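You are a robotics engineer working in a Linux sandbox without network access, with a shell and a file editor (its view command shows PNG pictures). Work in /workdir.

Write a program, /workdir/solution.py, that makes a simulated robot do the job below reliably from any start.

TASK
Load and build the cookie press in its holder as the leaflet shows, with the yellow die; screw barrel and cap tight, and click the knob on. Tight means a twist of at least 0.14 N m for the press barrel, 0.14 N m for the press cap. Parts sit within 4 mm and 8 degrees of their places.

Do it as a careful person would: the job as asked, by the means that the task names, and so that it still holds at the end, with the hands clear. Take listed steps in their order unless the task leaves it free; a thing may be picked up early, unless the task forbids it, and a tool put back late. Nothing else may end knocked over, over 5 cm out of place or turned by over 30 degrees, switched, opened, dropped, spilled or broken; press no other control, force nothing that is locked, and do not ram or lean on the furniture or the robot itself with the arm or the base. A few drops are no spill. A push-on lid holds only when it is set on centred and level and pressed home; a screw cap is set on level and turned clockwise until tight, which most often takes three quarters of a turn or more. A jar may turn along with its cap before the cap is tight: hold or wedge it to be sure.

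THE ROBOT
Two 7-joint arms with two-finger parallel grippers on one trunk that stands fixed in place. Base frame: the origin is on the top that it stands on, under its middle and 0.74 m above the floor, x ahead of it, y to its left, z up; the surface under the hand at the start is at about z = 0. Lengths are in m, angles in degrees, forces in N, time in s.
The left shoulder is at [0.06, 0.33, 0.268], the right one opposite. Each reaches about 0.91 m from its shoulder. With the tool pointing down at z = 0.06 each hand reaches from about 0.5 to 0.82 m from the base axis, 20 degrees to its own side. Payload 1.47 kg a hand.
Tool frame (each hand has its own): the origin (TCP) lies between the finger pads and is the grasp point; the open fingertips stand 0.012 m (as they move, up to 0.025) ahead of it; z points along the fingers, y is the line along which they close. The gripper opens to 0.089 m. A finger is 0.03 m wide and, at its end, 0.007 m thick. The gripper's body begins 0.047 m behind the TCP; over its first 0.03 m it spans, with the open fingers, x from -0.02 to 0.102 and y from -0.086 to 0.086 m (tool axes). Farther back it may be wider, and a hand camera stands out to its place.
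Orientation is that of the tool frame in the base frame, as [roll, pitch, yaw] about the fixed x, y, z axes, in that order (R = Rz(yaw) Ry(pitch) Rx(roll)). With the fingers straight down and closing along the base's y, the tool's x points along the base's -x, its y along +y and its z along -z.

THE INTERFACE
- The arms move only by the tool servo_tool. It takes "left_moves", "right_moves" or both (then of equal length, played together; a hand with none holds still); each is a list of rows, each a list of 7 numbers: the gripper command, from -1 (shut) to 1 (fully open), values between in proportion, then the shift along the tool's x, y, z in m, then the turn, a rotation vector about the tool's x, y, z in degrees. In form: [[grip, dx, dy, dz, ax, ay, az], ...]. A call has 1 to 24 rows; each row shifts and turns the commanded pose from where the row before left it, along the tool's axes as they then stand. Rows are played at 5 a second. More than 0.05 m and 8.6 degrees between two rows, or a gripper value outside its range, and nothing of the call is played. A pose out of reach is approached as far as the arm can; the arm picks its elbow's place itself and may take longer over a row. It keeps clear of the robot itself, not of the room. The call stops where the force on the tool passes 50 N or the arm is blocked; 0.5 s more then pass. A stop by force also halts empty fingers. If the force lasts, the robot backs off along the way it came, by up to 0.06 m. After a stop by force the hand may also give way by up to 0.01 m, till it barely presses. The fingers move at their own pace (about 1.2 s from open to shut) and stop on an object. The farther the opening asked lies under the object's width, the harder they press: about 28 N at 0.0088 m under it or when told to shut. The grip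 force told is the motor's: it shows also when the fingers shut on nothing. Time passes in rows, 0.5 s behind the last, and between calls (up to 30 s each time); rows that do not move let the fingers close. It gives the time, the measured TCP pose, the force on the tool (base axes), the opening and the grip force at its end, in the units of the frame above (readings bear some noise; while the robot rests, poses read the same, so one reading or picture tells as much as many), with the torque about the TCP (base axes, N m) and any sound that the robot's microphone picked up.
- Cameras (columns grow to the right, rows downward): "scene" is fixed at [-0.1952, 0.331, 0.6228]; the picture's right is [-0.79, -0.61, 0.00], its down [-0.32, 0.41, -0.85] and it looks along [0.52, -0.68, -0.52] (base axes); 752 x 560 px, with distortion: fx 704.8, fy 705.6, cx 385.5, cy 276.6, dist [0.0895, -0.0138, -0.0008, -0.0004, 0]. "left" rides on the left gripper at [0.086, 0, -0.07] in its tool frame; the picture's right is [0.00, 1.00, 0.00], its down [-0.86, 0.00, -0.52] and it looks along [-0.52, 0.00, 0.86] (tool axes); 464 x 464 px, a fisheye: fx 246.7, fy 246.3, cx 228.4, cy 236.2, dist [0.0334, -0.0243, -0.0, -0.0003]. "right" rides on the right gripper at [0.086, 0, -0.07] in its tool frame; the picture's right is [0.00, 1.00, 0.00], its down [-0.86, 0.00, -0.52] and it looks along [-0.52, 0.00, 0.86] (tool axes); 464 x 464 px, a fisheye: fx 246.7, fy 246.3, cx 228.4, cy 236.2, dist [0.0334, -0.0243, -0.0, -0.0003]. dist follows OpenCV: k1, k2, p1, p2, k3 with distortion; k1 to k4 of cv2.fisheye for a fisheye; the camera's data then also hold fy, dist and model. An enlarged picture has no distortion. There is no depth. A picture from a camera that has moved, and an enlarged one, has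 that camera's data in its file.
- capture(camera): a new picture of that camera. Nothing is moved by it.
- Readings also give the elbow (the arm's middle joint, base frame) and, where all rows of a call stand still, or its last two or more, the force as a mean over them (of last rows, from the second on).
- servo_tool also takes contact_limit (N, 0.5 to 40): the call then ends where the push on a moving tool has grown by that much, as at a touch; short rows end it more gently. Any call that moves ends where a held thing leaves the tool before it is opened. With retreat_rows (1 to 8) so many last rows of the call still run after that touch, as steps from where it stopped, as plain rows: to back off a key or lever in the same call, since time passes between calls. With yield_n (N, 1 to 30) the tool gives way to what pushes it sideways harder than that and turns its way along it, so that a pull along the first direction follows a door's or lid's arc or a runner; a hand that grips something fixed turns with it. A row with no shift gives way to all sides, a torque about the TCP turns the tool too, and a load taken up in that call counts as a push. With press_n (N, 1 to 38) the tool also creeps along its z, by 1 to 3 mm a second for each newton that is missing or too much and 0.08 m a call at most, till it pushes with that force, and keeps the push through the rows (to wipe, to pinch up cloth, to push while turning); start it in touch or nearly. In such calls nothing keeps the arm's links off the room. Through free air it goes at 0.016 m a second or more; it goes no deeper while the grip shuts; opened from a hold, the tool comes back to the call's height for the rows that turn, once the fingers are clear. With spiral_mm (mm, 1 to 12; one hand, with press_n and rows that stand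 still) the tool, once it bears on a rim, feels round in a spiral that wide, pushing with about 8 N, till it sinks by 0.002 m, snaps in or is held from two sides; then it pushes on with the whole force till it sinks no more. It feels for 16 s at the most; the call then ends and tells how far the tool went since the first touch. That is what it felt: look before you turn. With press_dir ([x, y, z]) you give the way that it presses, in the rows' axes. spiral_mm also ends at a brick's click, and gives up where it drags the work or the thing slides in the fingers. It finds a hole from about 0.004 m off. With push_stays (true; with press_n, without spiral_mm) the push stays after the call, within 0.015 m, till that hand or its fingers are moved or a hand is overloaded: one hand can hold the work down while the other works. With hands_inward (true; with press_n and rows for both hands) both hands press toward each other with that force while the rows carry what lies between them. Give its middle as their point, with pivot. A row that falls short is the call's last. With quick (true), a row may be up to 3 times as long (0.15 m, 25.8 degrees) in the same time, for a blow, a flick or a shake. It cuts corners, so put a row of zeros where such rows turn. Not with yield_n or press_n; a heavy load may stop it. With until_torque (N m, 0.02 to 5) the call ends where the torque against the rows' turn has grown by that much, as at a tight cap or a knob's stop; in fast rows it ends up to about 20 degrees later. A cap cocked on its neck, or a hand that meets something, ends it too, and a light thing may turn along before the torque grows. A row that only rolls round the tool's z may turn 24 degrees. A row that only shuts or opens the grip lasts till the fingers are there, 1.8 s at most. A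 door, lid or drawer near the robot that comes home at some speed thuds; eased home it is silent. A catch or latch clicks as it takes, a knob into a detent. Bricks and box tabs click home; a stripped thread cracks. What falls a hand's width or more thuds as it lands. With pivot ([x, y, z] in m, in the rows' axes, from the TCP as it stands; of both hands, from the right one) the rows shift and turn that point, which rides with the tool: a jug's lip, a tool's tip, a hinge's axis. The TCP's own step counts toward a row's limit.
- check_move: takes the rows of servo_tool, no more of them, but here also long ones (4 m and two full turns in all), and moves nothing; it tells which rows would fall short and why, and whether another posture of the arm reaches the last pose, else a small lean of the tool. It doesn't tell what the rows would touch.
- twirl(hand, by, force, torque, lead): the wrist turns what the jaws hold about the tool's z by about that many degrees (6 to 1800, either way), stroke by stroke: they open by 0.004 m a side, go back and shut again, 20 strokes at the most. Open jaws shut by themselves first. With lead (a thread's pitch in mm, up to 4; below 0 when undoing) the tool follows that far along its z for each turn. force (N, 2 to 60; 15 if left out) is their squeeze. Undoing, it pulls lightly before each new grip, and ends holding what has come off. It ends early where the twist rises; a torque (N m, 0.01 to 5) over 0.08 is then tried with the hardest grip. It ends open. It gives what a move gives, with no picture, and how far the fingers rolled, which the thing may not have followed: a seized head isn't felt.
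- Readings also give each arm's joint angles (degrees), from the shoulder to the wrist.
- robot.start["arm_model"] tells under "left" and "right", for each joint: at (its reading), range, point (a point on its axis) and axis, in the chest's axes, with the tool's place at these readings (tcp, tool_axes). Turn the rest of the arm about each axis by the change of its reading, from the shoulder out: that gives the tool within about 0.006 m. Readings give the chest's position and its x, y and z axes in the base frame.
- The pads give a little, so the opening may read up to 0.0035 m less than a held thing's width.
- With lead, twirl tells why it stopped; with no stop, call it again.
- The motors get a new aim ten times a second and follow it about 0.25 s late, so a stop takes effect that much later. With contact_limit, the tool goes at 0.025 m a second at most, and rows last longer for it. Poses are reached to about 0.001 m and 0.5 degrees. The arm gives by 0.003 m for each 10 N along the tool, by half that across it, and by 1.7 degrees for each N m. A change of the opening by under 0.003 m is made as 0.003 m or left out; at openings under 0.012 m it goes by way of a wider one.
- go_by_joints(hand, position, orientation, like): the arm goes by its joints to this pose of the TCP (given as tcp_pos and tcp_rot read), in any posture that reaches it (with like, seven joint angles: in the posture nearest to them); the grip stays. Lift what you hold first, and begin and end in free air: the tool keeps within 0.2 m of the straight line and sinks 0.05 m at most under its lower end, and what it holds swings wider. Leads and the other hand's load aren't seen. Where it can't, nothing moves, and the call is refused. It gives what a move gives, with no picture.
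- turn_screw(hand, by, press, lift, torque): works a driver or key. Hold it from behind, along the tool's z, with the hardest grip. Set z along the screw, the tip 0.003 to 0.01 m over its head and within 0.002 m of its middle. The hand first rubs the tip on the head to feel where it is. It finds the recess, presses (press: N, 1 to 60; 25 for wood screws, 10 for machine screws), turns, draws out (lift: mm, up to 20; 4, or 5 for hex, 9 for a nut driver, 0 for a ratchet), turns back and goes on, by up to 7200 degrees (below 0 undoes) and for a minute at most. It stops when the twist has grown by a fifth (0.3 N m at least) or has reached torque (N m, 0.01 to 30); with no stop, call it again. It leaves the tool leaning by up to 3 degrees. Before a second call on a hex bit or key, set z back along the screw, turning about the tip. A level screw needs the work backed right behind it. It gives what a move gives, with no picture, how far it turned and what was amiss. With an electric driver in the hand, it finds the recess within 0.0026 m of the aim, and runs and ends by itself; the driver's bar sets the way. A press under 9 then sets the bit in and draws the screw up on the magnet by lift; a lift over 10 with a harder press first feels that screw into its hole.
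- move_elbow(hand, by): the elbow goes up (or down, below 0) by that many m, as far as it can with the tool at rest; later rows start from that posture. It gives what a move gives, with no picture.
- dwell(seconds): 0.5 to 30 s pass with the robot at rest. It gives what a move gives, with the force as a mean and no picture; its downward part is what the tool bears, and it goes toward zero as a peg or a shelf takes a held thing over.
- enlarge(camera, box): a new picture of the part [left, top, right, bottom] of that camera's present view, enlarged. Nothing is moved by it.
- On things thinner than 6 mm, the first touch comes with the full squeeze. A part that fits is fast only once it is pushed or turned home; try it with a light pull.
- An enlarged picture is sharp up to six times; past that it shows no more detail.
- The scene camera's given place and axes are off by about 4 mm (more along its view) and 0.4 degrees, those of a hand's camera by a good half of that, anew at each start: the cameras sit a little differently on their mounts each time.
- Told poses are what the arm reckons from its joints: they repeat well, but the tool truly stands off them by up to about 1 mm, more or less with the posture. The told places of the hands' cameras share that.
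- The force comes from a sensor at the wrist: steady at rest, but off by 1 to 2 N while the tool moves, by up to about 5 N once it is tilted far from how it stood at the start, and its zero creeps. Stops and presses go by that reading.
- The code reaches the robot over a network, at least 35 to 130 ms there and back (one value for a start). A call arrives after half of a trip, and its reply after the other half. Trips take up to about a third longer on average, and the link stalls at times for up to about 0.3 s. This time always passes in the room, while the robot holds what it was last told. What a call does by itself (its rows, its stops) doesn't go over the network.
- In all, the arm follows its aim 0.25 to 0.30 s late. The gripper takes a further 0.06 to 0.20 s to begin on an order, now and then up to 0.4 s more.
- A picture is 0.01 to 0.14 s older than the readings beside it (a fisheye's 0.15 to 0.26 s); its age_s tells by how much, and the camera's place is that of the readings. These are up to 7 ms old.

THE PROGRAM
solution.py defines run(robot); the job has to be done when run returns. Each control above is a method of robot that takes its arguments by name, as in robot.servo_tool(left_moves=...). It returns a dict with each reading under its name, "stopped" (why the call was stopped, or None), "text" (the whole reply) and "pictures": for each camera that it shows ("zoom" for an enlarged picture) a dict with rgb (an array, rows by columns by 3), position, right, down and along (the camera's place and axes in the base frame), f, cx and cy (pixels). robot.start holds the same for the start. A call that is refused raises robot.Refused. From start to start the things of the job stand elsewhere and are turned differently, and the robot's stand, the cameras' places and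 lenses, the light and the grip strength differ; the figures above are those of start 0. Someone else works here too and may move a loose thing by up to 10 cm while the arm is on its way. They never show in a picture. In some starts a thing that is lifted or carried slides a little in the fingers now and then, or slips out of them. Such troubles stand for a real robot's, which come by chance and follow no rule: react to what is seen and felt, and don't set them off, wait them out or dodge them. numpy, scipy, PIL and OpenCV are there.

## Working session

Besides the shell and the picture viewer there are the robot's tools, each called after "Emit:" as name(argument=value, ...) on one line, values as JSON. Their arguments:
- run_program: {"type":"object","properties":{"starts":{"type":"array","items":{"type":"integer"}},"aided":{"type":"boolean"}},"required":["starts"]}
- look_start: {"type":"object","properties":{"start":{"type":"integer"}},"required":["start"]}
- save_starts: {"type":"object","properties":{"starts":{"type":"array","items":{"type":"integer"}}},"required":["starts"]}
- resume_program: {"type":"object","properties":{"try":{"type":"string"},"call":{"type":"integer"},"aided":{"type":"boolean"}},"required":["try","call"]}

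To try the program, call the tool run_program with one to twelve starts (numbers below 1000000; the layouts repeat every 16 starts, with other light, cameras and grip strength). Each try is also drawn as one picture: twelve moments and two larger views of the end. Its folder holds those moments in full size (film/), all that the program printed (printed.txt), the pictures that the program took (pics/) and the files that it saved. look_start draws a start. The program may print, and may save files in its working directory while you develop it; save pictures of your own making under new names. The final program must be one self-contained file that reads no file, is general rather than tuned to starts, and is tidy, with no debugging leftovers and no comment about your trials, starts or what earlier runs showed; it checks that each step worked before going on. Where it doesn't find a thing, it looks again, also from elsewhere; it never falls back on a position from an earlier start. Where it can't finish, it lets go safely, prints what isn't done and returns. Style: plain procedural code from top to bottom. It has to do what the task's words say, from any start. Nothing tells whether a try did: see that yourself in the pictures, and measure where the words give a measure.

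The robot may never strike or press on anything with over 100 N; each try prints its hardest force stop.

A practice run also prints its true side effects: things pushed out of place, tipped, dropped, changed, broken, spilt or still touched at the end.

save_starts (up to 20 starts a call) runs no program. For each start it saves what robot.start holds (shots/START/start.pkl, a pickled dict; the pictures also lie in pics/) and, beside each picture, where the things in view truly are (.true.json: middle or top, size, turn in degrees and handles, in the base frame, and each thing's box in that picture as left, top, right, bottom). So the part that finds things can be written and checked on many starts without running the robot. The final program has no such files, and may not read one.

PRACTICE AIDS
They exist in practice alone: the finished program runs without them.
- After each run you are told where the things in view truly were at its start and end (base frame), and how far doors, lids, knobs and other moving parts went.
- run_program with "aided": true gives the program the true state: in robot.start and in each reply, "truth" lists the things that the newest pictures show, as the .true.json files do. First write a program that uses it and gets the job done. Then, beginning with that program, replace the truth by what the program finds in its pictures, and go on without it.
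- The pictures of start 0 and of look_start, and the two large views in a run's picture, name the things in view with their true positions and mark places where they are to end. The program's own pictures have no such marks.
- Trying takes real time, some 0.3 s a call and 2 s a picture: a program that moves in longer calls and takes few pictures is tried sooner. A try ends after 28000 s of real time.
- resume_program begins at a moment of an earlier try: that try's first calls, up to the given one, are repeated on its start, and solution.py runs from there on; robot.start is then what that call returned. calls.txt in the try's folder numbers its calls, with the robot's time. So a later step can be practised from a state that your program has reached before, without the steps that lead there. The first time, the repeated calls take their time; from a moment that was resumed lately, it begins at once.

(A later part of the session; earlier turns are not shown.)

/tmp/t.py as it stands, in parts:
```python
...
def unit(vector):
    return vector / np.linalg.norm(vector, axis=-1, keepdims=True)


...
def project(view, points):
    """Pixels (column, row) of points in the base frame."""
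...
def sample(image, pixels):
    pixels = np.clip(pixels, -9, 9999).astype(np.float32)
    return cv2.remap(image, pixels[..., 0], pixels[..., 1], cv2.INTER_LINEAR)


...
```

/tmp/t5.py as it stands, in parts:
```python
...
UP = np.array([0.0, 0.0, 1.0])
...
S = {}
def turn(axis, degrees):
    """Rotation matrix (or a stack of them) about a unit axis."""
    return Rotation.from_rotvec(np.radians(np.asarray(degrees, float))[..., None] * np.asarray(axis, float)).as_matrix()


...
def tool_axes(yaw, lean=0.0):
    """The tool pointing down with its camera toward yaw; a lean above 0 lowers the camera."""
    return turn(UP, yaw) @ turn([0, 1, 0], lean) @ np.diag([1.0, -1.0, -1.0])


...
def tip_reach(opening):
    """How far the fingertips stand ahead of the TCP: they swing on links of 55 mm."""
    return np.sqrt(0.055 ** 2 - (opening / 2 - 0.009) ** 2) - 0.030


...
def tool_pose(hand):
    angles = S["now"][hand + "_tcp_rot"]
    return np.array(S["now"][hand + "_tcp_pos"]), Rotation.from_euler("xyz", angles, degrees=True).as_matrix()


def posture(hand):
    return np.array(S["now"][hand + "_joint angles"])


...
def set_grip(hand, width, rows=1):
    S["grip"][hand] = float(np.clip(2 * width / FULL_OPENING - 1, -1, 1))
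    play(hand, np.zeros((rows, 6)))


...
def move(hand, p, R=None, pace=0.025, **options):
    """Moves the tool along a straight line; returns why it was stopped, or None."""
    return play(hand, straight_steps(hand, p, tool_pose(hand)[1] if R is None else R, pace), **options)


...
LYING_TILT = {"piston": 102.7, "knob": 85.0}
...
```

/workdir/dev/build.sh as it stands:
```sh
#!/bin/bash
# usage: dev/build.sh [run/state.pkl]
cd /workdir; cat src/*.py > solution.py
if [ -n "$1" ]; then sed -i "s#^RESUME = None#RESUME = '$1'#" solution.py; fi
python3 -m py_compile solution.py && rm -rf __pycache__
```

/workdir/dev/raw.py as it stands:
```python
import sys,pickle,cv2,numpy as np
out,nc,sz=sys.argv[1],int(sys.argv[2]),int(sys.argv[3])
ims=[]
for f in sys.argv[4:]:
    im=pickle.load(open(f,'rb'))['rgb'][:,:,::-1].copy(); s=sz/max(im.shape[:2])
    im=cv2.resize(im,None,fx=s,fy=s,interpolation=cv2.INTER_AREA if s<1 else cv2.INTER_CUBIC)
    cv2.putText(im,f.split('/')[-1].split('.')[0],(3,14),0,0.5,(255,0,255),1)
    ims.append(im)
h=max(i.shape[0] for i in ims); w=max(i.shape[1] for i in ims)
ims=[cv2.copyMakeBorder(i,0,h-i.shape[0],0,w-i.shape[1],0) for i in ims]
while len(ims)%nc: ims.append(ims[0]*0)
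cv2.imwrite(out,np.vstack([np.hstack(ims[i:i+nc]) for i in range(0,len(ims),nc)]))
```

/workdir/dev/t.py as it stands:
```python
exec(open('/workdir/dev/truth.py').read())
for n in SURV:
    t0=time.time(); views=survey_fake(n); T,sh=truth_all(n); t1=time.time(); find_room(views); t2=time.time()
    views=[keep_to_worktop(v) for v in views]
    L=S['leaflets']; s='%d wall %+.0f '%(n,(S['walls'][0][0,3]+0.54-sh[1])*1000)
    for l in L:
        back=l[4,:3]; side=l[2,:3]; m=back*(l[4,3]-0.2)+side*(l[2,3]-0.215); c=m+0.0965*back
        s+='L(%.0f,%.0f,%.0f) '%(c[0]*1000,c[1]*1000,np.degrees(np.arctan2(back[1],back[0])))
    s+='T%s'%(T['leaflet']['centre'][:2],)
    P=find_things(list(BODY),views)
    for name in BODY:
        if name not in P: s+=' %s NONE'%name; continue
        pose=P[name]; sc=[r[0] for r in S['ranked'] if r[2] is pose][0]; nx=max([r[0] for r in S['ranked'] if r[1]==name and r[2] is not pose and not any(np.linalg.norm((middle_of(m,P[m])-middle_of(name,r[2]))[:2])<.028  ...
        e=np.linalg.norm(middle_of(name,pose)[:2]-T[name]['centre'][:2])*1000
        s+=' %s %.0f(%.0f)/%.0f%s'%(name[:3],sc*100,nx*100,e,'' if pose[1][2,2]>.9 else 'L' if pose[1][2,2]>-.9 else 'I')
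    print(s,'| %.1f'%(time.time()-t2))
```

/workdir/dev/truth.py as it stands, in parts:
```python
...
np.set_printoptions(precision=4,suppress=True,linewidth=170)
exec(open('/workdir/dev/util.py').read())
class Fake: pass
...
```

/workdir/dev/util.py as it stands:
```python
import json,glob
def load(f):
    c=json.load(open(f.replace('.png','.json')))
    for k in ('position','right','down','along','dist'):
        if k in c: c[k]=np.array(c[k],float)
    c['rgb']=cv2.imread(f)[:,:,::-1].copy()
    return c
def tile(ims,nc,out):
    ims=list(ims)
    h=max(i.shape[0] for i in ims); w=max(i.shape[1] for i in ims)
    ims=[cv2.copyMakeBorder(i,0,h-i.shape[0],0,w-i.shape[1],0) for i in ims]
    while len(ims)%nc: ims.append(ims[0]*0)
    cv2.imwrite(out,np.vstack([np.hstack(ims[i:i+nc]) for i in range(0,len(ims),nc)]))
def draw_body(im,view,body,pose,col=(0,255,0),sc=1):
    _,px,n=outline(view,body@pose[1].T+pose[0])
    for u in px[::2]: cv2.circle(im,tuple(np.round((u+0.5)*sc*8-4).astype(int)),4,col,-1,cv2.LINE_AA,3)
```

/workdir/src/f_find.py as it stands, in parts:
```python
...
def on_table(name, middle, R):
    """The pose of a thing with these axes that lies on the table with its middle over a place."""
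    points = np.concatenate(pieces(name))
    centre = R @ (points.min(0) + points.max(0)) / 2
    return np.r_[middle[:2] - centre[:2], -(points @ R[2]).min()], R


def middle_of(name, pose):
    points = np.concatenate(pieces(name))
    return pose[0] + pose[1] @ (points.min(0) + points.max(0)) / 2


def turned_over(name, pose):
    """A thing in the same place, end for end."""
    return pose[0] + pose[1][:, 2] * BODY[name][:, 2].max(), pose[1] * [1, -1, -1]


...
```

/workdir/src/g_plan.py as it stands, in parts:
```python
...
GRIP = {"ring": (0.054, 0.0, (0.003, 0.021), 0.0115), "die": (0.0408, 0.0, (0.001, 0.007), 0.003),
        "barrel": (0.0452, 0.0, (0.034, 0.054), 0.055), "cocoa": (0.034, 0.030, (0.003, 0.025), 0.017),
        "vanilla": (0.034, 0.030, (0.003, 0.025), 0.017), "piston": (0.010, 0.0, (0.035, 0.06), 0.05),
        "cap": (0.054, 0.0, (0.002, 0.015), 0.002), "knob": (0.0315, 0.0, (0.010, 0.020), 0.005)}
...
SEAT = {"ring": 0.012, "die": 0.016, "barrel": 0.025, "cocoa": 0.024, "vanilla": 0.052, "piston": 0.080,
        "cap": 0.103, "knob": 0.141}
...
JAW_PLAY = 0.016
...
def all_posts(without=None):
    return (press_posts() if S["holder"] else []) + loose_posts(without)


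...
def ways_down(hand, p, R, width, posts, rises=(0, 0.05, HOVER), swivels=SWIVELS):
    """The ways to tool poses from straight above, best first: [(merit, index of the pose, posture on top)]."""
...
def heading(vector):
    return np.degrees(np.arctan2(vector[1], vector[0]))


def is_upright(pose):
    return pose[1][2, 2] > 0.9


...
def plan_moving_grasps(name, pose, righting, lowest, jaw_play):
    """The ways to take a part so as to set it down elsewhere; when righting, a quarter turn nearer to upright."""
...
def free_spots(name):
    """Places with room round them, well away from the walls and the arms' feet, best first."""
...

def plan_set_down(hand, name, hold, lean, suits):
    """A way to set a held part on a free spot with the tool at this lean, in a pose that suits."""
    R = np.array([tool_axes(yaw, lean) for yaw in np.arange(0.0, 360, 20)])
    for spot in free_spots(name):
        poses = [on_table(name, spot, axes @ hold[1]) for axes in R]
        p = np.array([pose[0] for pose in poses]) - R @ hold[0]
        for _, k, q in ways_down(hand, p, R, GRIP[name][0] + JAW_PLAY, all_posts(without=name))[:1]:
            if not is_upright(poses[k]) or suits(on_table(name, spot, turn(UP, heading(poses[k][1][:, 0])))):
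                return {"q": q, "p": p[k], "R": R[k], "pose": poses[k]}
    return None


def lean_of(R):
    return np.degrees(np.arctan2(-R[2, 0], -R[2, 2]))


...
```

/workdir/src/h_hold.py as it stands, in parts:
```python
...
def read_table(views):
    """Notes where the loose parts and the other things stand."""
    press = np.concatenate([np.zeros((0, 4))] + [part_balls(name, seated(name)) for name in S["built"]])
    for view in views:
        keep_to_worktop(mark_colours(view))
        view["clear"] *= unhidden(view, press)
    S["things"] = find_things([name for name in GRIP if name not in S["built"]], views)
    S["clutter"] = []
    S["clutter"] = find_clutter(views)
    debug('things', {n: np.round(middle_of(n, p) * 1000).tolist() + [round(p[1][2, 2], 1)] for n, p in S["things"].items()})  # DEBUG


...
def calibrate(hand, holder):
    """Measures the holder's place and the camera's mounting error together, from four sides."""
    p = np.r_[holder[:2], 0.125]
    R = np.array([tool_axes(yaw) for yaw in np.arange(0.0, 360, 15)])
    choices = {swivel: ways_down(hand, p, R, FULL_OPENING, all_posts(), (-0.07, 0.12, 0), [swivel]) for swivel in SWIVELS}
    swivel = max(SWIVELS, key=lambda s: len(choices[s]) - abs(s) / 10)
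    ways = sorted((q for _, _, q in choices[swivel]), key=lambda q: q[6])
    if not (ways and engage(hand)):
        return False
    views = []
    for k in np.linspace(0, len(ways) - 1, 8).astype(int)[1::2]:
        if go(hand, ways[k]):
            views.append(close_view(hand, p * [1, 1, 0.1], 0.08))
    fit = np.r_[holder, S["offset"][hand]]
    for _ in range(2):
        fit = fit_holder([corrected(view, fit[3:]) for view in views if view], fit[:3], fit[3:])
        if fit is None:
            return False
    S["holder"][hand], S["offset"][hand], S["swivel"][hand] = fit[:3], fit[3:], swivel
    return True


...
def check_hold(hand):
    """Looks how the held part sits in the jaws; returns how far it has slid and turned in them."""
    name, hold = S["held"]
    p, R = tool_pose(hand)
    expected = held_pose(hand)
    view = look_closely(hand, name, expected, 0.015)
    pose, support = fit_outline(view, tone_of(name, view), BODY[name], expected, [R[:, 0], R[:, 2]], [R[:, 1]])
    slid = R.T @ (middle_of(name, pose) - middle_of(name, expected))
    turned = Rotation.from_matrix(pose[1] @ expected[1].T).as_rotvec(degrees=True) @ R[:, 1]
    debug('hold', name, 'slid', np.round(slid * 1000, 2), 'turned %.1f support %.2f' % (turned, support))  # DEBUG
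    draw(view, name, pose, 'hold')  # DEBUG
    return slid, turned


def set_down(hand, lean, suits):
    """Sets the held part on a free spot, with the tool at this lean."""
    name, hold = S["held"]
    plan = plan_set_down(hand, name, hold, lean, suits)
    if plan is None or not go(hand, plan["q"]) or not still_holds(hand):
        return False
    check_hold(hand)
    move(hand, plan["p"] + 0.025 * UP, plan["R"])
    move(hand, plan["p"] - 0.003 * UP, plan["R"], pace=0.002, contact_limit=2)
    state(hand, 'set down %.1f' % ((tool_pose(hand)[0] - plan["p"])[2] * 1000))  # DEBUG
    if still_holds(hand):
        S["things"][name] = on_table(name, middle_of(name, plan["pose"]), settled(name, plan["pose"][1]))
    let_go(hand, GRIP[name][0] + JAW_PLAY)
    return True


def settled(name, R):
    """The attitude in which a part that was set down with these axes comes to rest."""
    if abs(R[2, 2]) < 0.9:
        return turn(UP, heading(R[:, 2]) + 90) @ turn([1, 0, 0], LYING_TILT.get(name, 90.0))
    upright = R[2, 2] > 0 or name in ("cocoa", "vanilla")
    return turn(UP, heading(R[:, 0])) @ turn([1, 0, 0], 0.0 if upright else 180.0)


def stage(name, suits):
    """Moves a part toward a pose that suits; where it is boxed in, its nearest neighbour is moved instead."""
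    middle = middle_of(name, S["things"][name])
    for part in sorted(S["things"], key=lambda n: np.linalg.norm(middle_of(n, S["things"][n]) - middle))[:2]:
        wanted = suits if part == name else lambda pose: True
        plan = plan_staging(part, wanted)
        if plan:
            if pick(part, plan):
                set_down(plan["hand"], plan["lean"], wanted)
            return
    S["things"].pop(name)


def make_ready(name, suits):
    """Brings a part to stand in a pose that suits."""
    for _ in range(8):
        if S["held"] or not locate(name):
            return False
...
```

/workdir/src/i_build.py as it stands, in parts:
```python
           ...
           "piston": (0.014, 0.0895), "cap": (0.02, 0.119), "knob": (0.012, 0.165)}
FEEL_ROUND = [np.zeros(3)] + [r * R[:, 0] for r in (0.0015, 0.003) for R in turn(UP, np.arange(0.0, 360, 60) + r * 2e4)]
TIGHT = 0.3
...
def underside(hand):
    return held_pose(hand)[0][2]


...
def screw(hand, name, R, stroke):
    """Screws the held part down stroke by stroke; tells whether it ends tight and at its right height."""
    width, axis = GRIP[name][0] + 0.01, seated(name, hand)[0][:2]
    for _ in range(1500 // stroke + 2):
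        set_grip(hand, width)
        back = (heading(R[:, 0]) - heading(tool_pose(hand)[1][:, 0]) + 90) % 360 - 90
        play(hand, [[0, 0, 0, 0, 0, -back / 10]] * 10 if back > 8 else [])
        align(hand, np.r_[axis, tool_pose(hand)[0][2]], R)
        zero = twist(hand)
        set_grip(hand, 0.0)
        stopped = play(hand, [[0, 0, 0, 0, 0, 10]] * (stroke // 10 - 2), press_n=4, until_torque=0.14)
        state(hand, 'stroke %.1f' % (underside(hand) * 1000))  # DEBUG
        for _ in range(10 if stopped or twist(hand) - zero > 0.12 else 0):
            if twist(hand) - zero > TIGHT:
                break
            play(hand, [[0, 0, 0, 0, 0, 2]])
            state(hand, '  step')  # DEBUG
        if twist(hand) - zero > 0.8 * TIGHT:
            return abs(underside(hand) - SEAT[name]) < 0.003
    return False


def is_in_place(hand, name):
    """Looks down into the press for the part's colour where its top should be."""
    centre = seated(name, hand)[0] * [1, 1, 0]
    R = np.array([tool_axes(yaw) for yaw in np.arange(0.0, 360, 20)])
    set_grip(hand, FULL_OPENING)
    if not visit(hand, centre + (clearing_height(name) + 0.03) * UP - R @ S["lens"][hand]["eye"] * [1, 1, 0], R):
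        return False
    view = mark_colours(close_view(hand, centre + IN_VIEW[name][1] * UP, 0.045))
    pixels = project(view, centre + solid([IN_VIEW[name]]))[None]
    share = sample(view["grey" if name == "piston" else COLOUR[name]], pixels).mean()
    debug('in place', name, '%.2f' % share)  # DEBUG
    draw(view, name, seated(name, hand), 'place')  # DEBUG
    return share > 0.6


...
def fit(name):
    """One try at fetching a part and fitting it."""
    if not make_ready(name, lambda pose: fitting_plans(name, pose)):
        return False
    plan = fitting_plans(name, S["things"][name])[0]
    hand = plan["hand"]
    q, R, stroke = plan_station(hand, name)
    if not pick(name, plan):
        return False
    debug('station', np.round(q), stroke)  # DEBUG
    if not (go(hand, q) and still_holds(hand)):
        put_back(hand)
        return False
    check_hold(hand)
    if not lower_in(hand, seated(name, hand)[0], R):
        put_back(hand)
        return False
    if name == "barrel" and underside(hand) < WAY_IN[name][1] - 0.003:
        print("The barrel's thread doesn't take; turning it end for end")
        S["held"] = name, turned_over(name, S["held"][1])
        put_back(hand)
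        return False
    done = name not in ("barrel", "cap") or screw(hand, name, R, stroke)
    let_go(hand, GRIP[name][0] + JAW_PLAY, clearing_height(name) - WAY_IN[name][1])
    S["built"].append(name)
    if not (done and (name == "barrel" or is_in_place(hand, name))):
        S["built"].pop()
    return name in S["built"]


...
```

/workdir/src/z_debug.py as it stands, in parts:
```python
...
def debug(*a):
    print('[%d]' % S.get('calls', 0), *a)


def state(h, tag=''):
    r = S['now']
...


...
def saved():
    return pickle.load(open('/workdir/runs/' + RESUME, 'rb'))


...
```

```bash
cd /workdir && grep -v "things {" runs/019_start9/printed.txt | cut -c1-200 | sed -n 1,75p; echo ......; grep -v "things {" runs/019_start2/printed.txt | grep -v "inspect barrel score" | cut -c1-170 | sed -n 1,90p
```

```text
holder fit [4, 4, 4, 4] [ 328.14 -189.54   -0.08   -2.15   -0.39    1.14   -0.55   -0.55    0.93] rms 0.22
holder fit [4, 4, 4, 4] [ 328.14 -189.54   -0.08   -2.15   -0.37    1.13   -0.43   -0.55    0.94] rms 0.217
holder fit [4, 4, 2, 4] [ 328.34 -190.2    -0.42    1.19   -0.19   -3.9    -0.4     1.92    0.94] rms 0.248
holder fit [4, 4, 2, 4] [ 328.34 -190.2    -0.41    1.2    -0.18   -3.88   -0.36    1.87    0.92] rms 0.249
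[49] ==== ring 77.0
[49] pick ring right lean -0 [ 46.  19.   0. 107.  -0.  53.  -2.]
[53] inspect ring score 0.93 support 0.94 [434.3  61.9  10.7] up 1.0
[53]    truth inspect ring error [ 0.3 -1.1 -0.3] tilt 0 yaw -131.0 
[60] gripped r [0.4345, 0.0614, 0.033] yaw 47.8 F [-0.1, 0.2, 0.1] Tz 0.0 w 0.054 27.0  
[61] station [ 28. -26.  -0. 158.  -0.  48. 118.] 200
[64] hold ring slid [-0.25 -0.    0.54] turned -0.6 support 0.92
[64]    truth hold ring error [ 0.3  1.  -1.5] tilt 0 yaw 90.0 true slide [ 0.8  0.3 -0.9]
[69] lowered ring to 11.4 r [0.328, -0.1897, 0.0449] yaw -90.3 F [0.1, 0.7, 0.8] Tz 0.02 w 0.054 27.6 stopped in row 20 (right hand): the forc 
[74] in place ring 1.00
[74]    truth place ring error [ 0.3 -0.2  0.3] tilt 0 yaw 89.0 
[74] ==== die 116.0
[74] pick die right lean -0 [ 20. -10.   0. 145.  -0.  45.  20.]
[77] inspect die score 0.90 support 0.82 [ 411.5 -204.     4. ] up 1.0
[77]    truth inspect die error [ 0.5 -1.   0. ] tilt 0 yaw 7.0 
[88] gripped r [0.4111, -0.2036, 0.0269] yaw -0.3 F [0.0, 0.3, 0.6] Tz 0.01 w 0.0408 26.7  
[89] station [  27.  -25.   -0.  158.   -0.   47. -152.] 200
[92] hold die slid [-1.6  -0.    1.17] turned 0.6 support 1.00
[92]    truth hold die error [ 1.8 -0.3 -1.3] tilt 0 yaw -174.0 true slide [ 0.2  0.3 -0.1]
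[94] lowered die to 31.5 r [0.3291, -0.1897, 0.0583] yaw -180.0 F [-0.4, 0.7, 1.0] Tz 0.02 w 0.0408 27.0 stopped in row 16 (right hand): the forc 
[99] in place die 1.00
[99]    truth place die error [ 0.3 -0.2  0. ] tilt 0 yaw -175.0 
[99] ==== barrel 149.9
[99] pick barrel right lean -0 [  38.    4.    0.  120.   -0.   56. -157.]
[102] inspect barrel score 0.71 support 0.54 [432.9 -40.2  44. ] up 1.0
[102] inspect barrel score 0.71 support 0.54 [432.9 -40.2  44. ] up 1.0
[102] inspect barrel score 0.63 support 0.09 [462.9 -35.4  22.2] up 0.0
[102] inspect barrel score 0.62 support 0.27 [466.3 -40.2  22.2] up 0.0
[102]    truth inspect barrel error [-0.1 -0.2  0. ] tilt 0 yaw -90.0 
[109] gripped r [0.433, -0.0403, 0.0785] yaw -165.0 F [0.2, 0.4, 0.7] Tz 0.0 w 0.0447 26.7  
[110] station [ 28. -31.  -0. 153.  -0.  58. -17.] 200
[112] hold barrel slid [-0.98 -0.    0.13] turned -2.6 support 0.43
[112]    truth hold barrel error [-0.7 -0.4  0.5] tilt 0 yaw 119.0 true slide [-0.2  0.2  0.6]
[114] lowered barrel to 30.9 r [0.3286, -0.1895, 0.1092] yaw 44.6 F [-0.4, 0.4, 0.6] Tz 0.01 w 0.0447 27.1 stopped in row 17 (right hand): the forc 
[121] stroke 30.0 r [0.3284, -0.1897, 0.1083] yaw -135.7 F [-1.1, 0.9, 3.8] Tz 0.02 w 0.0447 27.3  
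[129] stroke 27.0 r [0.3282, -0.19, 0.1053] yaw -135.6 F [-0.6, 0.3, 3.6] Tz 0.04 w 0.0447 26.7  
[137] stroke 23.9 r [0.3279, -0.1903, 0.1022] yaw -135.4 F [-1.1, 0.7, 3.7] Tz 0.02 w 0.0447 27.0  
[145] stroke 21.7 r [0.328, -0.1903, 0.1] yaw -135.3 F [-1.4, 0.6, 3.7] Tz 0.02 w 0.0447 27.5  
[153] STOPPED servo_tool stopped in row 2 (right hand): the torque grew by the amount asked; the commanded pose is now the measured one
[153] stroke 20.7 r [0.3282, -0.1903, 0.099] yaw 40.4 F [0.1, 1.5, 0.4] Tz -0.01 w 0.0447 27.2 stopped in row 2 (right hand): the torqu 
[154]   step r [0.3281, -0.1904, 0.099] yaw 38.3 F [0.0, 0.8, 0.4] Tz 0.01 w 0.0447 27.8  
[155]   step r [0.3282, -0.1904, 0.0989] yaw 36.3 F [-0.1, 0.6, 0.3] Tz 0.01 w 0.0447 27.4  
[156]   step r [0.3283, -0.1903, 0.0989] yaw 34.2 F [-0.1, 1.5, 0.3] Tz 0.02 w 0.0447 27.1  
[157]   step r [0.3282, -0.1901, 0.0989] yaw 32.6 F [0.0, 0.8, 0.4] Tz 0.24 w 0.0447 27.7  
[158]   step r [0.3282, -0.1901, 0.0989] yaw 30.8 F [0.2, 0.5, 0.4] Tz 0.29 w 0.0447 27.6  
[159]   step r [0.3287, -0.1897, 0.099] yaw 28.7 F [1.7, 1.2, 0.4] Tz 0.33 w 0.0447 27.2  
[161] ==== barrel 246.6
Looking for the barrel
Looking for the barrel
Looking for the barrel
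[234] ==== barrel 351.1
Looking for the barrel
Looking for the barrel
Looking for the barrel
[309] ==== barrel 464.3
Looking for the barrel
Looking for the barrel
Looking for the barrel
Not fitted: barrel, cocoa, vanilla, piston, cap, knob
......
holder fit [4, 3, 3, 4] [ 327.78 -290.     -0.12   -0.65   -1.35    4.43   -0.48    3.31    2.71] rms 0.159
holder fit [4, 3, 3, 4] [ 327.78 -290.     -0.12   -0.69   -1.34    4.43   -0.38    3.51    2.77] rms 0.157
holder fit [4, 4, 3, 3] [ 327.07 -289.84    0.1    -0.16    1.56    4.32    0.28   -1.2    -0.28] rms 0.258
holder fit [4, 4, 3, 4] [ 327.11 -289.81    0.12   -0.31    1.45    4.34   -0.17   -0.63    0.12] rms 0.265
[50] ==== ring 76.2
[50] pick ring right lean 15 [ -4. -78. -51. 169. -37.  93.  60.]
[54] inspect ring score 0.90 support 0.98 [ 158.6 -441.1   10.7] up 1.0
[54]    truth inspect ring error [-1.4  0.9 -0.3] tilt 0 yaw -18.0 
[65] gripped r [0.1571, -0.4355, 0.0279] yaw -77.0 F [-0.4, -0.1, 3.8] Tz 0.0 w 0.0539 24.3  
[69] hold ring slid [-1.21  0.    6.32] turned -10.7 support 0.69
[69]    truth hold ring error [-2.3  2.7 -1.6] tilt 6 yaw 20.0 true slide [1.7 0.6 3.9]
[71] set down 7.4 r [0.2154, -0.206, 0.0345] yaw -40.0 F [0.2, -0.6, -0.2] Tz -0.01 w 0.0539 24.5 stopped in row 11 (right hand): the forc 
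[73] pick ring left lean -0 [ 48.  26.  30. 102. -15.  56. -17.]
[81] inspect ring score 0.83 support 0.97 [ 221.4 -212.5   10.7] up 1.0
[81]    truth inspect ring error [-0.6 -0.5 -0.3] tilt 0 yaw 20.0 
[91] gripped l [0.2212, -0.2119, 0.0336] yaw -100.3 F [0.2, 0.1, 0.1] Tz -0.01 w 0.0539 24.3  
[92] station [ 67.  47.  -0.  63.  -0.  70. -23.] 200
[95] hold ring slid [-0.94 -0.    1.31] turned -1.4 support 0.83
[95]    truth hold ring error [ 0.3  1.  -0.5] tilt 0 yaw 30.0 true slide [0.1 0.3 0.8]
[101] lowered ring to 12.1 l [0.3283, -0.29, 0.0456] yaw -90.2 F [0.1, 0.2, 0.3] Tz 0.0 w 0.0539 24.4 stopped in row 21 (left hand): the force 
[106] in place ring 1.00
[106]    truth place ring error [-0.2  0.   0.3] tilt 0 yaw 30.0 
[106] ==== die 154.2
[106] pick die right lean -0 [-16. -45.   0. 170.   0.  55. -46.]
[114] inspect die score 0.91 support 0.76 [ 282.  -394.2    4. ] up 1.0
[114]    truth inspect die error [-1.  -0.2  0. ] tilt 0 yaw 157.0 
[125] gripped r [0.2815, -0.3944, 0.027] yaw 30.1 F [-0.3, -0.1, 0.1] Tz 0.0 w 0.0409 24.3  
[126] station [  9. -33.  -0. 164.   0.  50.   8.] 200
[128] hold die slid [-0.2 -0.   0.9] turned 0.7 support 1.00
[128]    truth hold die error [-2.   0.3 -0.8] tilt 0 yaw 127.0 true slide [1.8 0.3 0.1]
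[134] lowered die to 31.7 r [0.3269, -0.2898, 0.0585] yaw 0.3 F [-0.2, -0.3, 0.2] Tz 0.0 w 0.0409 24.3 stopped in row 17 (right hand): the forc 
[139] in place die 1.00
[139]    truth place die error [-0.9 -0.8  0. ] tilt 0 yaw 128.0 
[139] ==== barrel 197.3
[139] pick barrel right lean -45 [   2.   -5.   -2.  147.   58.   56. -131.]
[143]    truth inspect barrel error [-1.2 -0.7  0.2] tilt 90 yaw 83.0 
[154] gripped r [0.4149, -0.1904, 0.0299] yaw 83.4 F [0.7, -0.9, -0.3] Tz 0.04 w 0.0452 24.6  
[158] hold barrel slid [0. 0. 0.] turned 0.0 support 0.00
[158]    truth hold barrel error [-0.8 -0.3  0.8] tilt 180 yaw 24.0 true slide [ 1.2 -0.  -0. ]
[160] set down 0.9 r [0.2275, -0.2077, 0.0527] yaw 20.1 F [-0.8, -0.7, 0.7] Tz -0.07 w 0.0447 23.7 stopped in row 15 (right hand): the forc 
[162] pick barrel left lean -0 [ 49.  22.  28.  98. -12.  62.  -4.]
[170]    truth inspect barrel error [-0.1 -0.4  0. ] tilt 180 yaw 24.0 
[181] gripped l [0.2214, -0.2107, 0.0782] yaw -85.0 F [0.2, -0.1, -0.4] Tz -0.01 w 0.0444 24.4  
[182] station [67. 46. -0. 57. -0. 77. 82.] 200
[185] hold barrel slid [ 1.81 -0.   -2.77] turned -8.1 support 0.52
[185]    truth hold barrel error [2.3 0.  2.5] tilt 180 yaw 124.0 true slide [-0.4 -0.6 -0.3]
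[191] lowered barrel to 26.3 l [0.3276, -0.2903, 0.1046] yaw 14.7 F [0.2, 0.0, -0.6] Tz -0.01 w 0.0444 24.2  
The barrel's thread doesn't take; turning it end for end
[194] hold barrel slid [-0.01 -0.    3.2 ] turned -4.0 support 0.62
[194]    truth hold barrel error [ 0.7  0.1 -4. ] tilt 180 yaw 110.0 true slide [-0.7  0.1 -0.8]
[196] set down 3.0 l [0.2209, -0.2102, 0.0813] yaw 0.0 F [-0.2, 0.2, 0.3] Tz -0.01 w 0.0444 24.1 stopped in row 13 (left hand): the force 
[198] ==== barrel 290.0
[198] pick barrel left lean 45 [ 59.  24.  -2. 105.  52.  66.  59.]
[202]    truth inspect barrel error [ 0.7 -0.2  0. ] tilt 180 yaw 110.0 
[213] gripped l [0.2275, -0.2069, 0.0521] yaw 30.2 F [0.5, 0.5, -0.4] Tz 0.01 w 0.0452 24.4  
[217] hold barrel slid [0.07 0.   2.37] turned 0.5 support 0.45
[217]    truth hold barrel error [-2.1 -0.1 -1. ] tilt 90 yaw -70.0 true slide [-0.6 -0.6  0.2]
[219] set down 1.3 l [0.2276, -0.2075, 0.0312] yaw -159.9 F [0.4, 0.1, -0.7] Tz 0.0 w 0.0452 24.2 stopped in row 15 (left hand): the force 
[221] pick barrel left lean -0 [ 48.  25.  29. 102. -15.  57. -77.]
[225]    truth inspect barrel error [ 0.4 -0.  -0.8] tilt 90 yaw -70.0 
[236] gripped l [0.2204, -0.2106, 0.0352] yaw -159.5 F [0.3, 0.4, 0.4] Tz -0.01 w 0.0447 24.6  
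[239] hold barrel slid [ 0.18  0.   -1.66] turned -0.4 support 0.63
[239]    truth hold barrel error [-0.5 -0.5  1.1] tilt 90 yaw -70.0 true slide [-0.4  0.3 -0.6]
[241] set down -0.5 l [0.2201, -0.2098, 0.0352] yaw -160.1 F [0.0, 0.2, 0.7] Tz -0.01 w 0.0447 24.5 stopped in row 15 (left hand): the force 
[243] pick barrel left lean -0 [ 48.  25.  29. 102. -15.  57. -77.]
[246]    truth inspect barrel error [ 0.3 -0.2 -0.8] tilt 90 yaw -70.0 
[257] gripped l [0.2201, -0.2094, 0.0358] yaw -159.1 F [0.3, 0.1, 0.0] Tz -0.01 w 0.0447 24.4  
[260] hold barrel slid [ 0.44  0.   -1.16] turned 0.2 support 0.68
[260]    truth hold barrel error [-1.  -0.3  1.3] tilt 90 yaw -70.0 true slide [-0.7 -0.   0.1]
[262] set down 0.2 l [0.2205, -0.2099, 0.0359] yaw -159.9 F [0.1, -0.1, 0.0] Tz 0.0 w 0.0447 24.5 stopped in row 15 (left hand): the force 
[264] pick barrel left lean -0 [ 48.  25.  29. 102. -15.  57. -77.]
[267]    truth inspect barrel error [ 0.  -0.2 -0.8] tilt 90 yaw -70.0 
[278] gripped l [0.2216, -0.2101, 0.0355] yaw -159.3 F [0.0, 0.1, -0.3] Tz 0.0 w 0.0447 24.3  
[281] hold barrel slid [ 1.19  0.   -2.1 ] turned 0.3 support 0.71
[281]    truth hold barrel error [-0.5 -0.3  1.5] tilt 90 yaw -70.0 true slide [ 0.6  0.1 -0.6]
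[283] set down 0.0 l [0.2202, -0.2105, 0.0357] yaw -160.0 F [0.0, -0.2, 0.1] Tz 0.01 w 0.0447 24.8 stopped in row 14 (left hand): the force 
[285] pick barrel left lean -0 [ 48.  25.  29. 102. -15.  57. -77.]
[288]    truth inspect barrel error [ 0.1 -0.2 -0.8] tilt 90 yaw -70.0 
[288] pick barrel left lean -0 [ 49.  27.  29.  99. -15.  58. -77.]
[291]    truth inspect barrel error [-0.1 -0.3 -0.8] tilt 90 yaw -70.0 
[291] pick barrel left lean -0 [ 49.  27.  29.  99. -15.  58. -77.]
[294]    truth inspect barrel error [ 0.1 -0.6 -0.8] tilt 90 yaw -70.0 
[302] gripped l [0.2233, -0.2198, 0.0356] yaw -159.7 F [0.1, 0.2, 0.2] Tz 0.0 w 0.0447 25.1  
[305] hold barrel slid [ 0.49 -0.   -0.99] turned -0.8 support 0.58
[305]    truth hold barrel error [-0.4 -0.1  0.2] tilt 90 yaw -70.0 true slide [ 0.1 -0.  -0.8]
[307] set down -0.3 l [0.2198, -0.2099, 0.0354] yaw -160.0 F [-0.5, 0.1, 0.5] Tz 0.0 w 0.0447 24.3 stopped in row 15 (left hand): the force 
[309] pick barrel left lean -0 [ 48.  25.  29. 102. -15.  57. -77.]
[312]    truth inspect barrel error [ 0.2 -0.2  0.2] tilt 90 yaw -71.0 
[323] gripped l [0.2195, -0.2102, 0.0364] yaw -160.6 F [0.1, 0.1, 0.1] Tz 0.01 w 0.0447 24.7  
[326] hold barrel slid [-0.93  0.   -1.04] turned 0.2 support 0.65
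```

```bash
cd /workdir && python3 dev/raw.py v/a.png 2 780 runs/019_start9/d112_hold_barrel.pkl runs/019_start2/d{185_hold,225_inspect,143_inspect}_barrel.pkl
```

```text
(no output)
```

View /workdir/v/a.png

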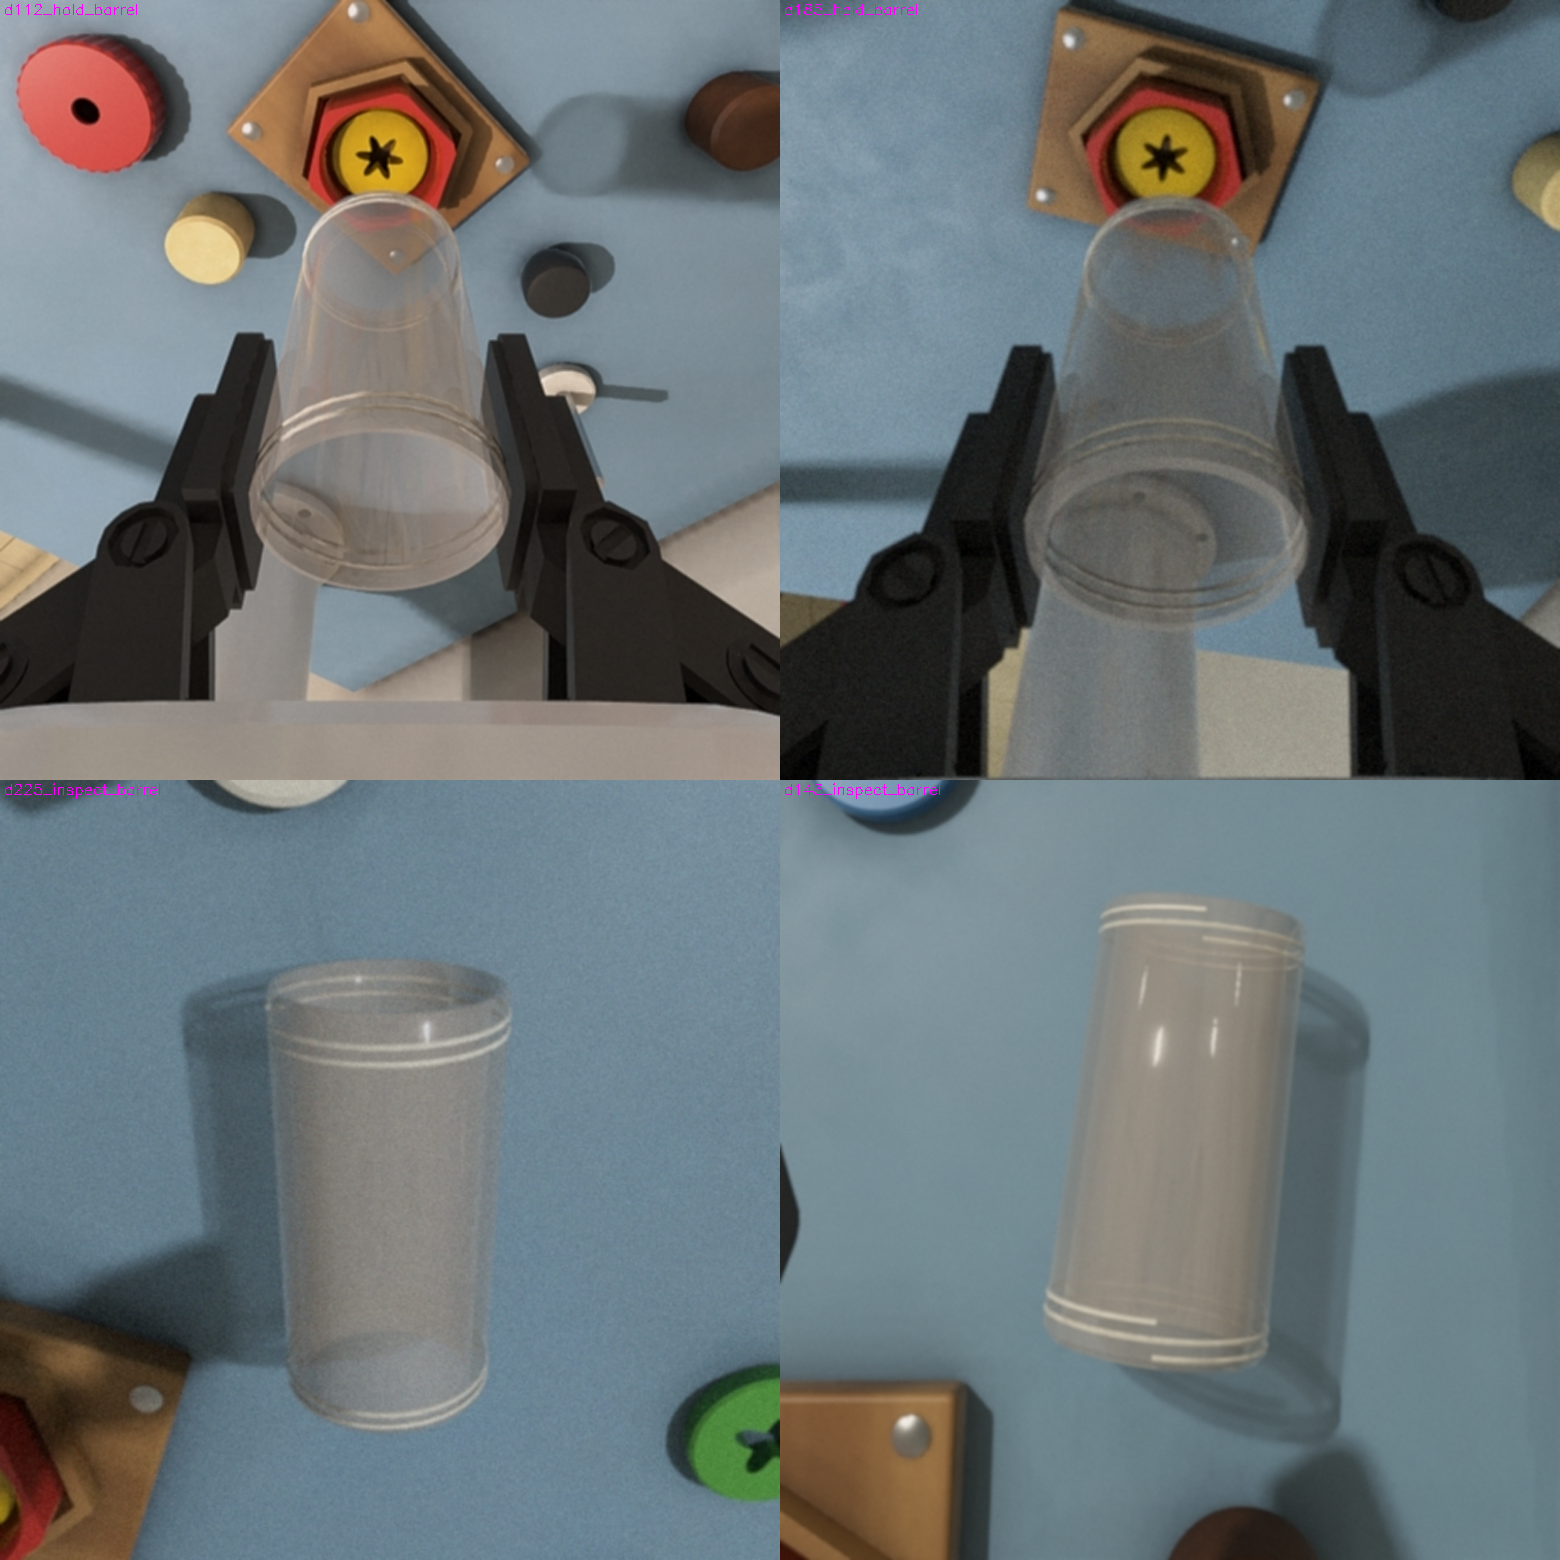

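```bash
cd /workdir && cat > dev/t6.py <<'E'
import pickle,sys,glob
exec(open('/workdir/dev/util.py').read())
ims=[]
for f,flip in [('019_start2/d143_inspect',1),('019_start2/d225_inspect',0),('019_start2/d246_inspect',0),('019_start2/d217_hold',0),('019_start2/d239_hold',0),('019_start2/d185_hold',1),('019_start9/d112_hold',0),('019_start2/d202_inspect',0),('017_start0/d160_inspect',0),('017_start0/d202_inspect',0),('017_start0/d217_hold',0)]:
    d=pickle.load(open('/workdir/runs/'+f+'_barrel.pkl','rb')); v=d['view']; pose=d['pose']
    if 'hold' in f:
        p,R=d['tool']; pose=(p+R@d['held'][1][0],R@d['held'][1][1])
    if flip: pose=turned_over('barrel',pose)
    p,R=pose; a=R[:,2]; e=v['eye']-p; e=unit(e-a*(e@a)); s=np.cross(a,e)
    th=np.radians(np.arange(-80,80,1.2)); z=np.arange(0.092,-0.004,-0.000125)
    P=p+0.0222*(np.cos(th)[None,:,None]*e+np.sin(th)[None,:,None]*s)+z[:,None,None]*a
    im=sample(d['rgb'][:,:,::-1].copy(),project(v,P))
    im=np.clip((im.astype(float)-np.median(im))*2.5+128,0,255).astype(np.uint8)
    for zz in (0,0.088): k=int((0.092-zz)/0.000125); im[k,::6]=(0,0,255)
    cv2.putText(im,f[9:16],(3,300),0,0.5,(255,0,255),1)
    ims.append(np.vstack([im[:200],im[280:320],im[-200:]]))
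tile(ims,11,'/workdir/v/a.png')
E
cat src/[a-f]_*.py dev/t6.py > /tmp/t.py && python3 /tmp/t.py
```

```text
(no output)
```

View /workdir/v/a.png

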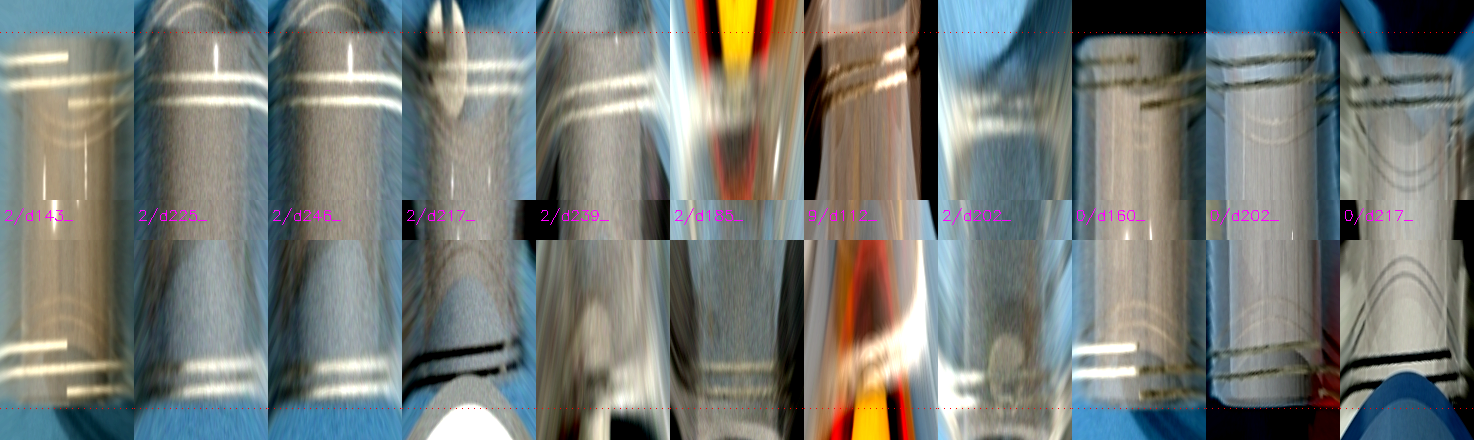

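```bash
cd /workdir && python3 - <<'E'
p='/workdir/src/g_plan.py'; s=open(p).read()
old=s[s.index("def plan_set_down("):s.index("def lean_of(")]
new='''def settled(name, R):
    """The attitude in which a part that was set down with these axes comes to rest."""
    if abs(R[2, 2]) < 0.9:
        return turn(UP, heading(R[:, 2]) + 90) @ turn([1, 0, 0], LYING_TILT.get(name, 90.0))
    upright = R[2, 2] > 0 or name in ("cocoa", "vanilla")
    return turn(UP, heading(R[:, 0])) @ turn([1, 0, 0], 0.0 if upright else 180.0)


def plan_set_down(hand, name, hold, lean, suits):
    """A way to set a held part on a free spot with the tool at this lean: upright in a pose that suits,
    or else so that it can be righted from there."""
    R = np.array([tool_axes(yaw, lean) for yaw in np.arange(0.0, 360, 20)])
    for spot in free_spots(name):
        p = np.array([on_table(name, spot, axes @ hold[1])[0] for axes in R]) - R @ hold[0]
        ways = {k: q for _, k, q in reversed(ways_down(hand, p, R, GRIP[name][0] + JAW_PLAY, all_posts(without=name)))}
        for k in sorted(ways, key=lambda k: np.abs(ways[k] - posture(hand)) @ [1, 1, 1, 1, 1, 1, 0.4]):
            pose = on_table(name, spot, settled(name, R[k] @ hold[1]))
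            if suits(pose) if is_upright(pose) else plan_moving_grasps(name, pose, True, 0.002, JAW_PLAY + 0.004):
                return {"q": ways[k], "p": p[k], "R": R[k], "pose": pose}
            if is_upright(pose):
                break
    return None


'''
s=s.replace(old,new)
open(p,'w').write(s)

p='/workdir/src/h_hold.py'; s=open(p).read()
old=s[s.index("def settled("):s.index("def stage(")]
s=s.replace(old,'')
s=s.replace('''        S["things"][name] = on_table(name, middle_of(name, plan["pose"]), settled(name, plan["pose"][1]))''','''        S["things"][name] = plan["pose"]''')
s=s.replace('move(hand, plan["p"] - 0.003 * UP, plan["R"], pace=0.002, contact_limit=2)','move(hand, plan["p"] - 0.008 * UP, plan["R"], pace=0.002, contact_limit=2)')
s=s.replace("{n: np.round(middle_of(n, p) * 1000).tolist() + [round(p[1][2, 2], 1)] for n, p in S[\"things\"].items()}","XX")
s=s.replace("expected, [R[:, 0], R[:, 2]], [R[:, 1]])","expected, [UP], [R[:, 1]])")
open(p,'w').write(s)

p='/workdir/src/f_find.py'; s=open(p).read()
open(p,'w').write(s)

p='/workdir/src/h_hold.py'; s=open(p).read()
s=s.replace("debug('things', XX)","debug('things', ' '.join('%s %.0f %.0f %.0f;' % (n, *(middle_of(n, p)[:2] * 1000), p[1][2, 2]) for n, p in S['things'].items()))")
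open(p,'w').write(s)

p='/workdir/src/i_build.py'; s=open(p).read()
s=s.replace('''FEEL_ROUND =''','''# For each rigid part, the opening at which the fingertips come down on its top, and that top's height.
TOP = {"ring": (0.044, 0.034), "die": (0.0, 0.024), "barrel": (0.038, 0.113), "cap": (0.03, 0.119)}
FEEL_ROUND =''')
s=s.replace('''"""Screws the held part down stroke by stroke; tells whether it ends tight and at its right height."""''','''"""Screws the held part down stroke by stroke; tells whether it ends tight."""''')
s=s.replace('''            return abs(underside(hand) - SEAT[name]) < 0.003
''','''            return True
''')
s=s.replace('''def is_in_place(''','''def sits_low(hand, name):
    """Feels with the fingertips whether a part's top is at its right height."""
    width, height = TOP[name]
    p = np.r_[S["holder"][hand][:2], height + tip_reach(width)]
    set_grip(hand, width)
    move(hand, p + 0.016 * UP)
    move(hand, p - 0.004 * UP, pace=0.0015, contact_limit=2)
    error = tool_pose(hand)[0][2] - p[2]
    state(hand, 'felt %s %.1f' % (name, error * 1000))  # DEBUG
    move(hand, p + 0.05 * UP)
    return abs(error) < 0.002


def is_in_place(''')
s=s.replace('''    if not (done and (name == "barrel" or is_in_place(hand, name))):
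''','''    if not (done and (name not in TOP or sits_low(hand, name)) and (name == "barrel" or is_in_place(hand, name))):
''')
open(p,'w').write(s)
E
ls runs/019_start9/s*.pkl runs/019_start2/s*.pkl; dev/build.sh 019_start9/s099_barrel.pkl
```

```text
runs/019_start2/s050_ring.pkl
runs/019_start2/s106_die.pkl
runs/019_start2/s139_barrel.pkl
runs/019_start2/s198_barrel.pkl
runs/019_start2/s330_barrel.pkl
runs/019_start2/s444_barrel.pkl
runs/019_start9/s049_ring.pkl
runs/019_start9/s074_die.pkl
runs/019_start9/s099_barrel.pkl
runs/019_start9/s161_barrel.pkl
runs/019_start9/s234_barrel.pkl
runs/019_start9/s309_barrel.pkl
```

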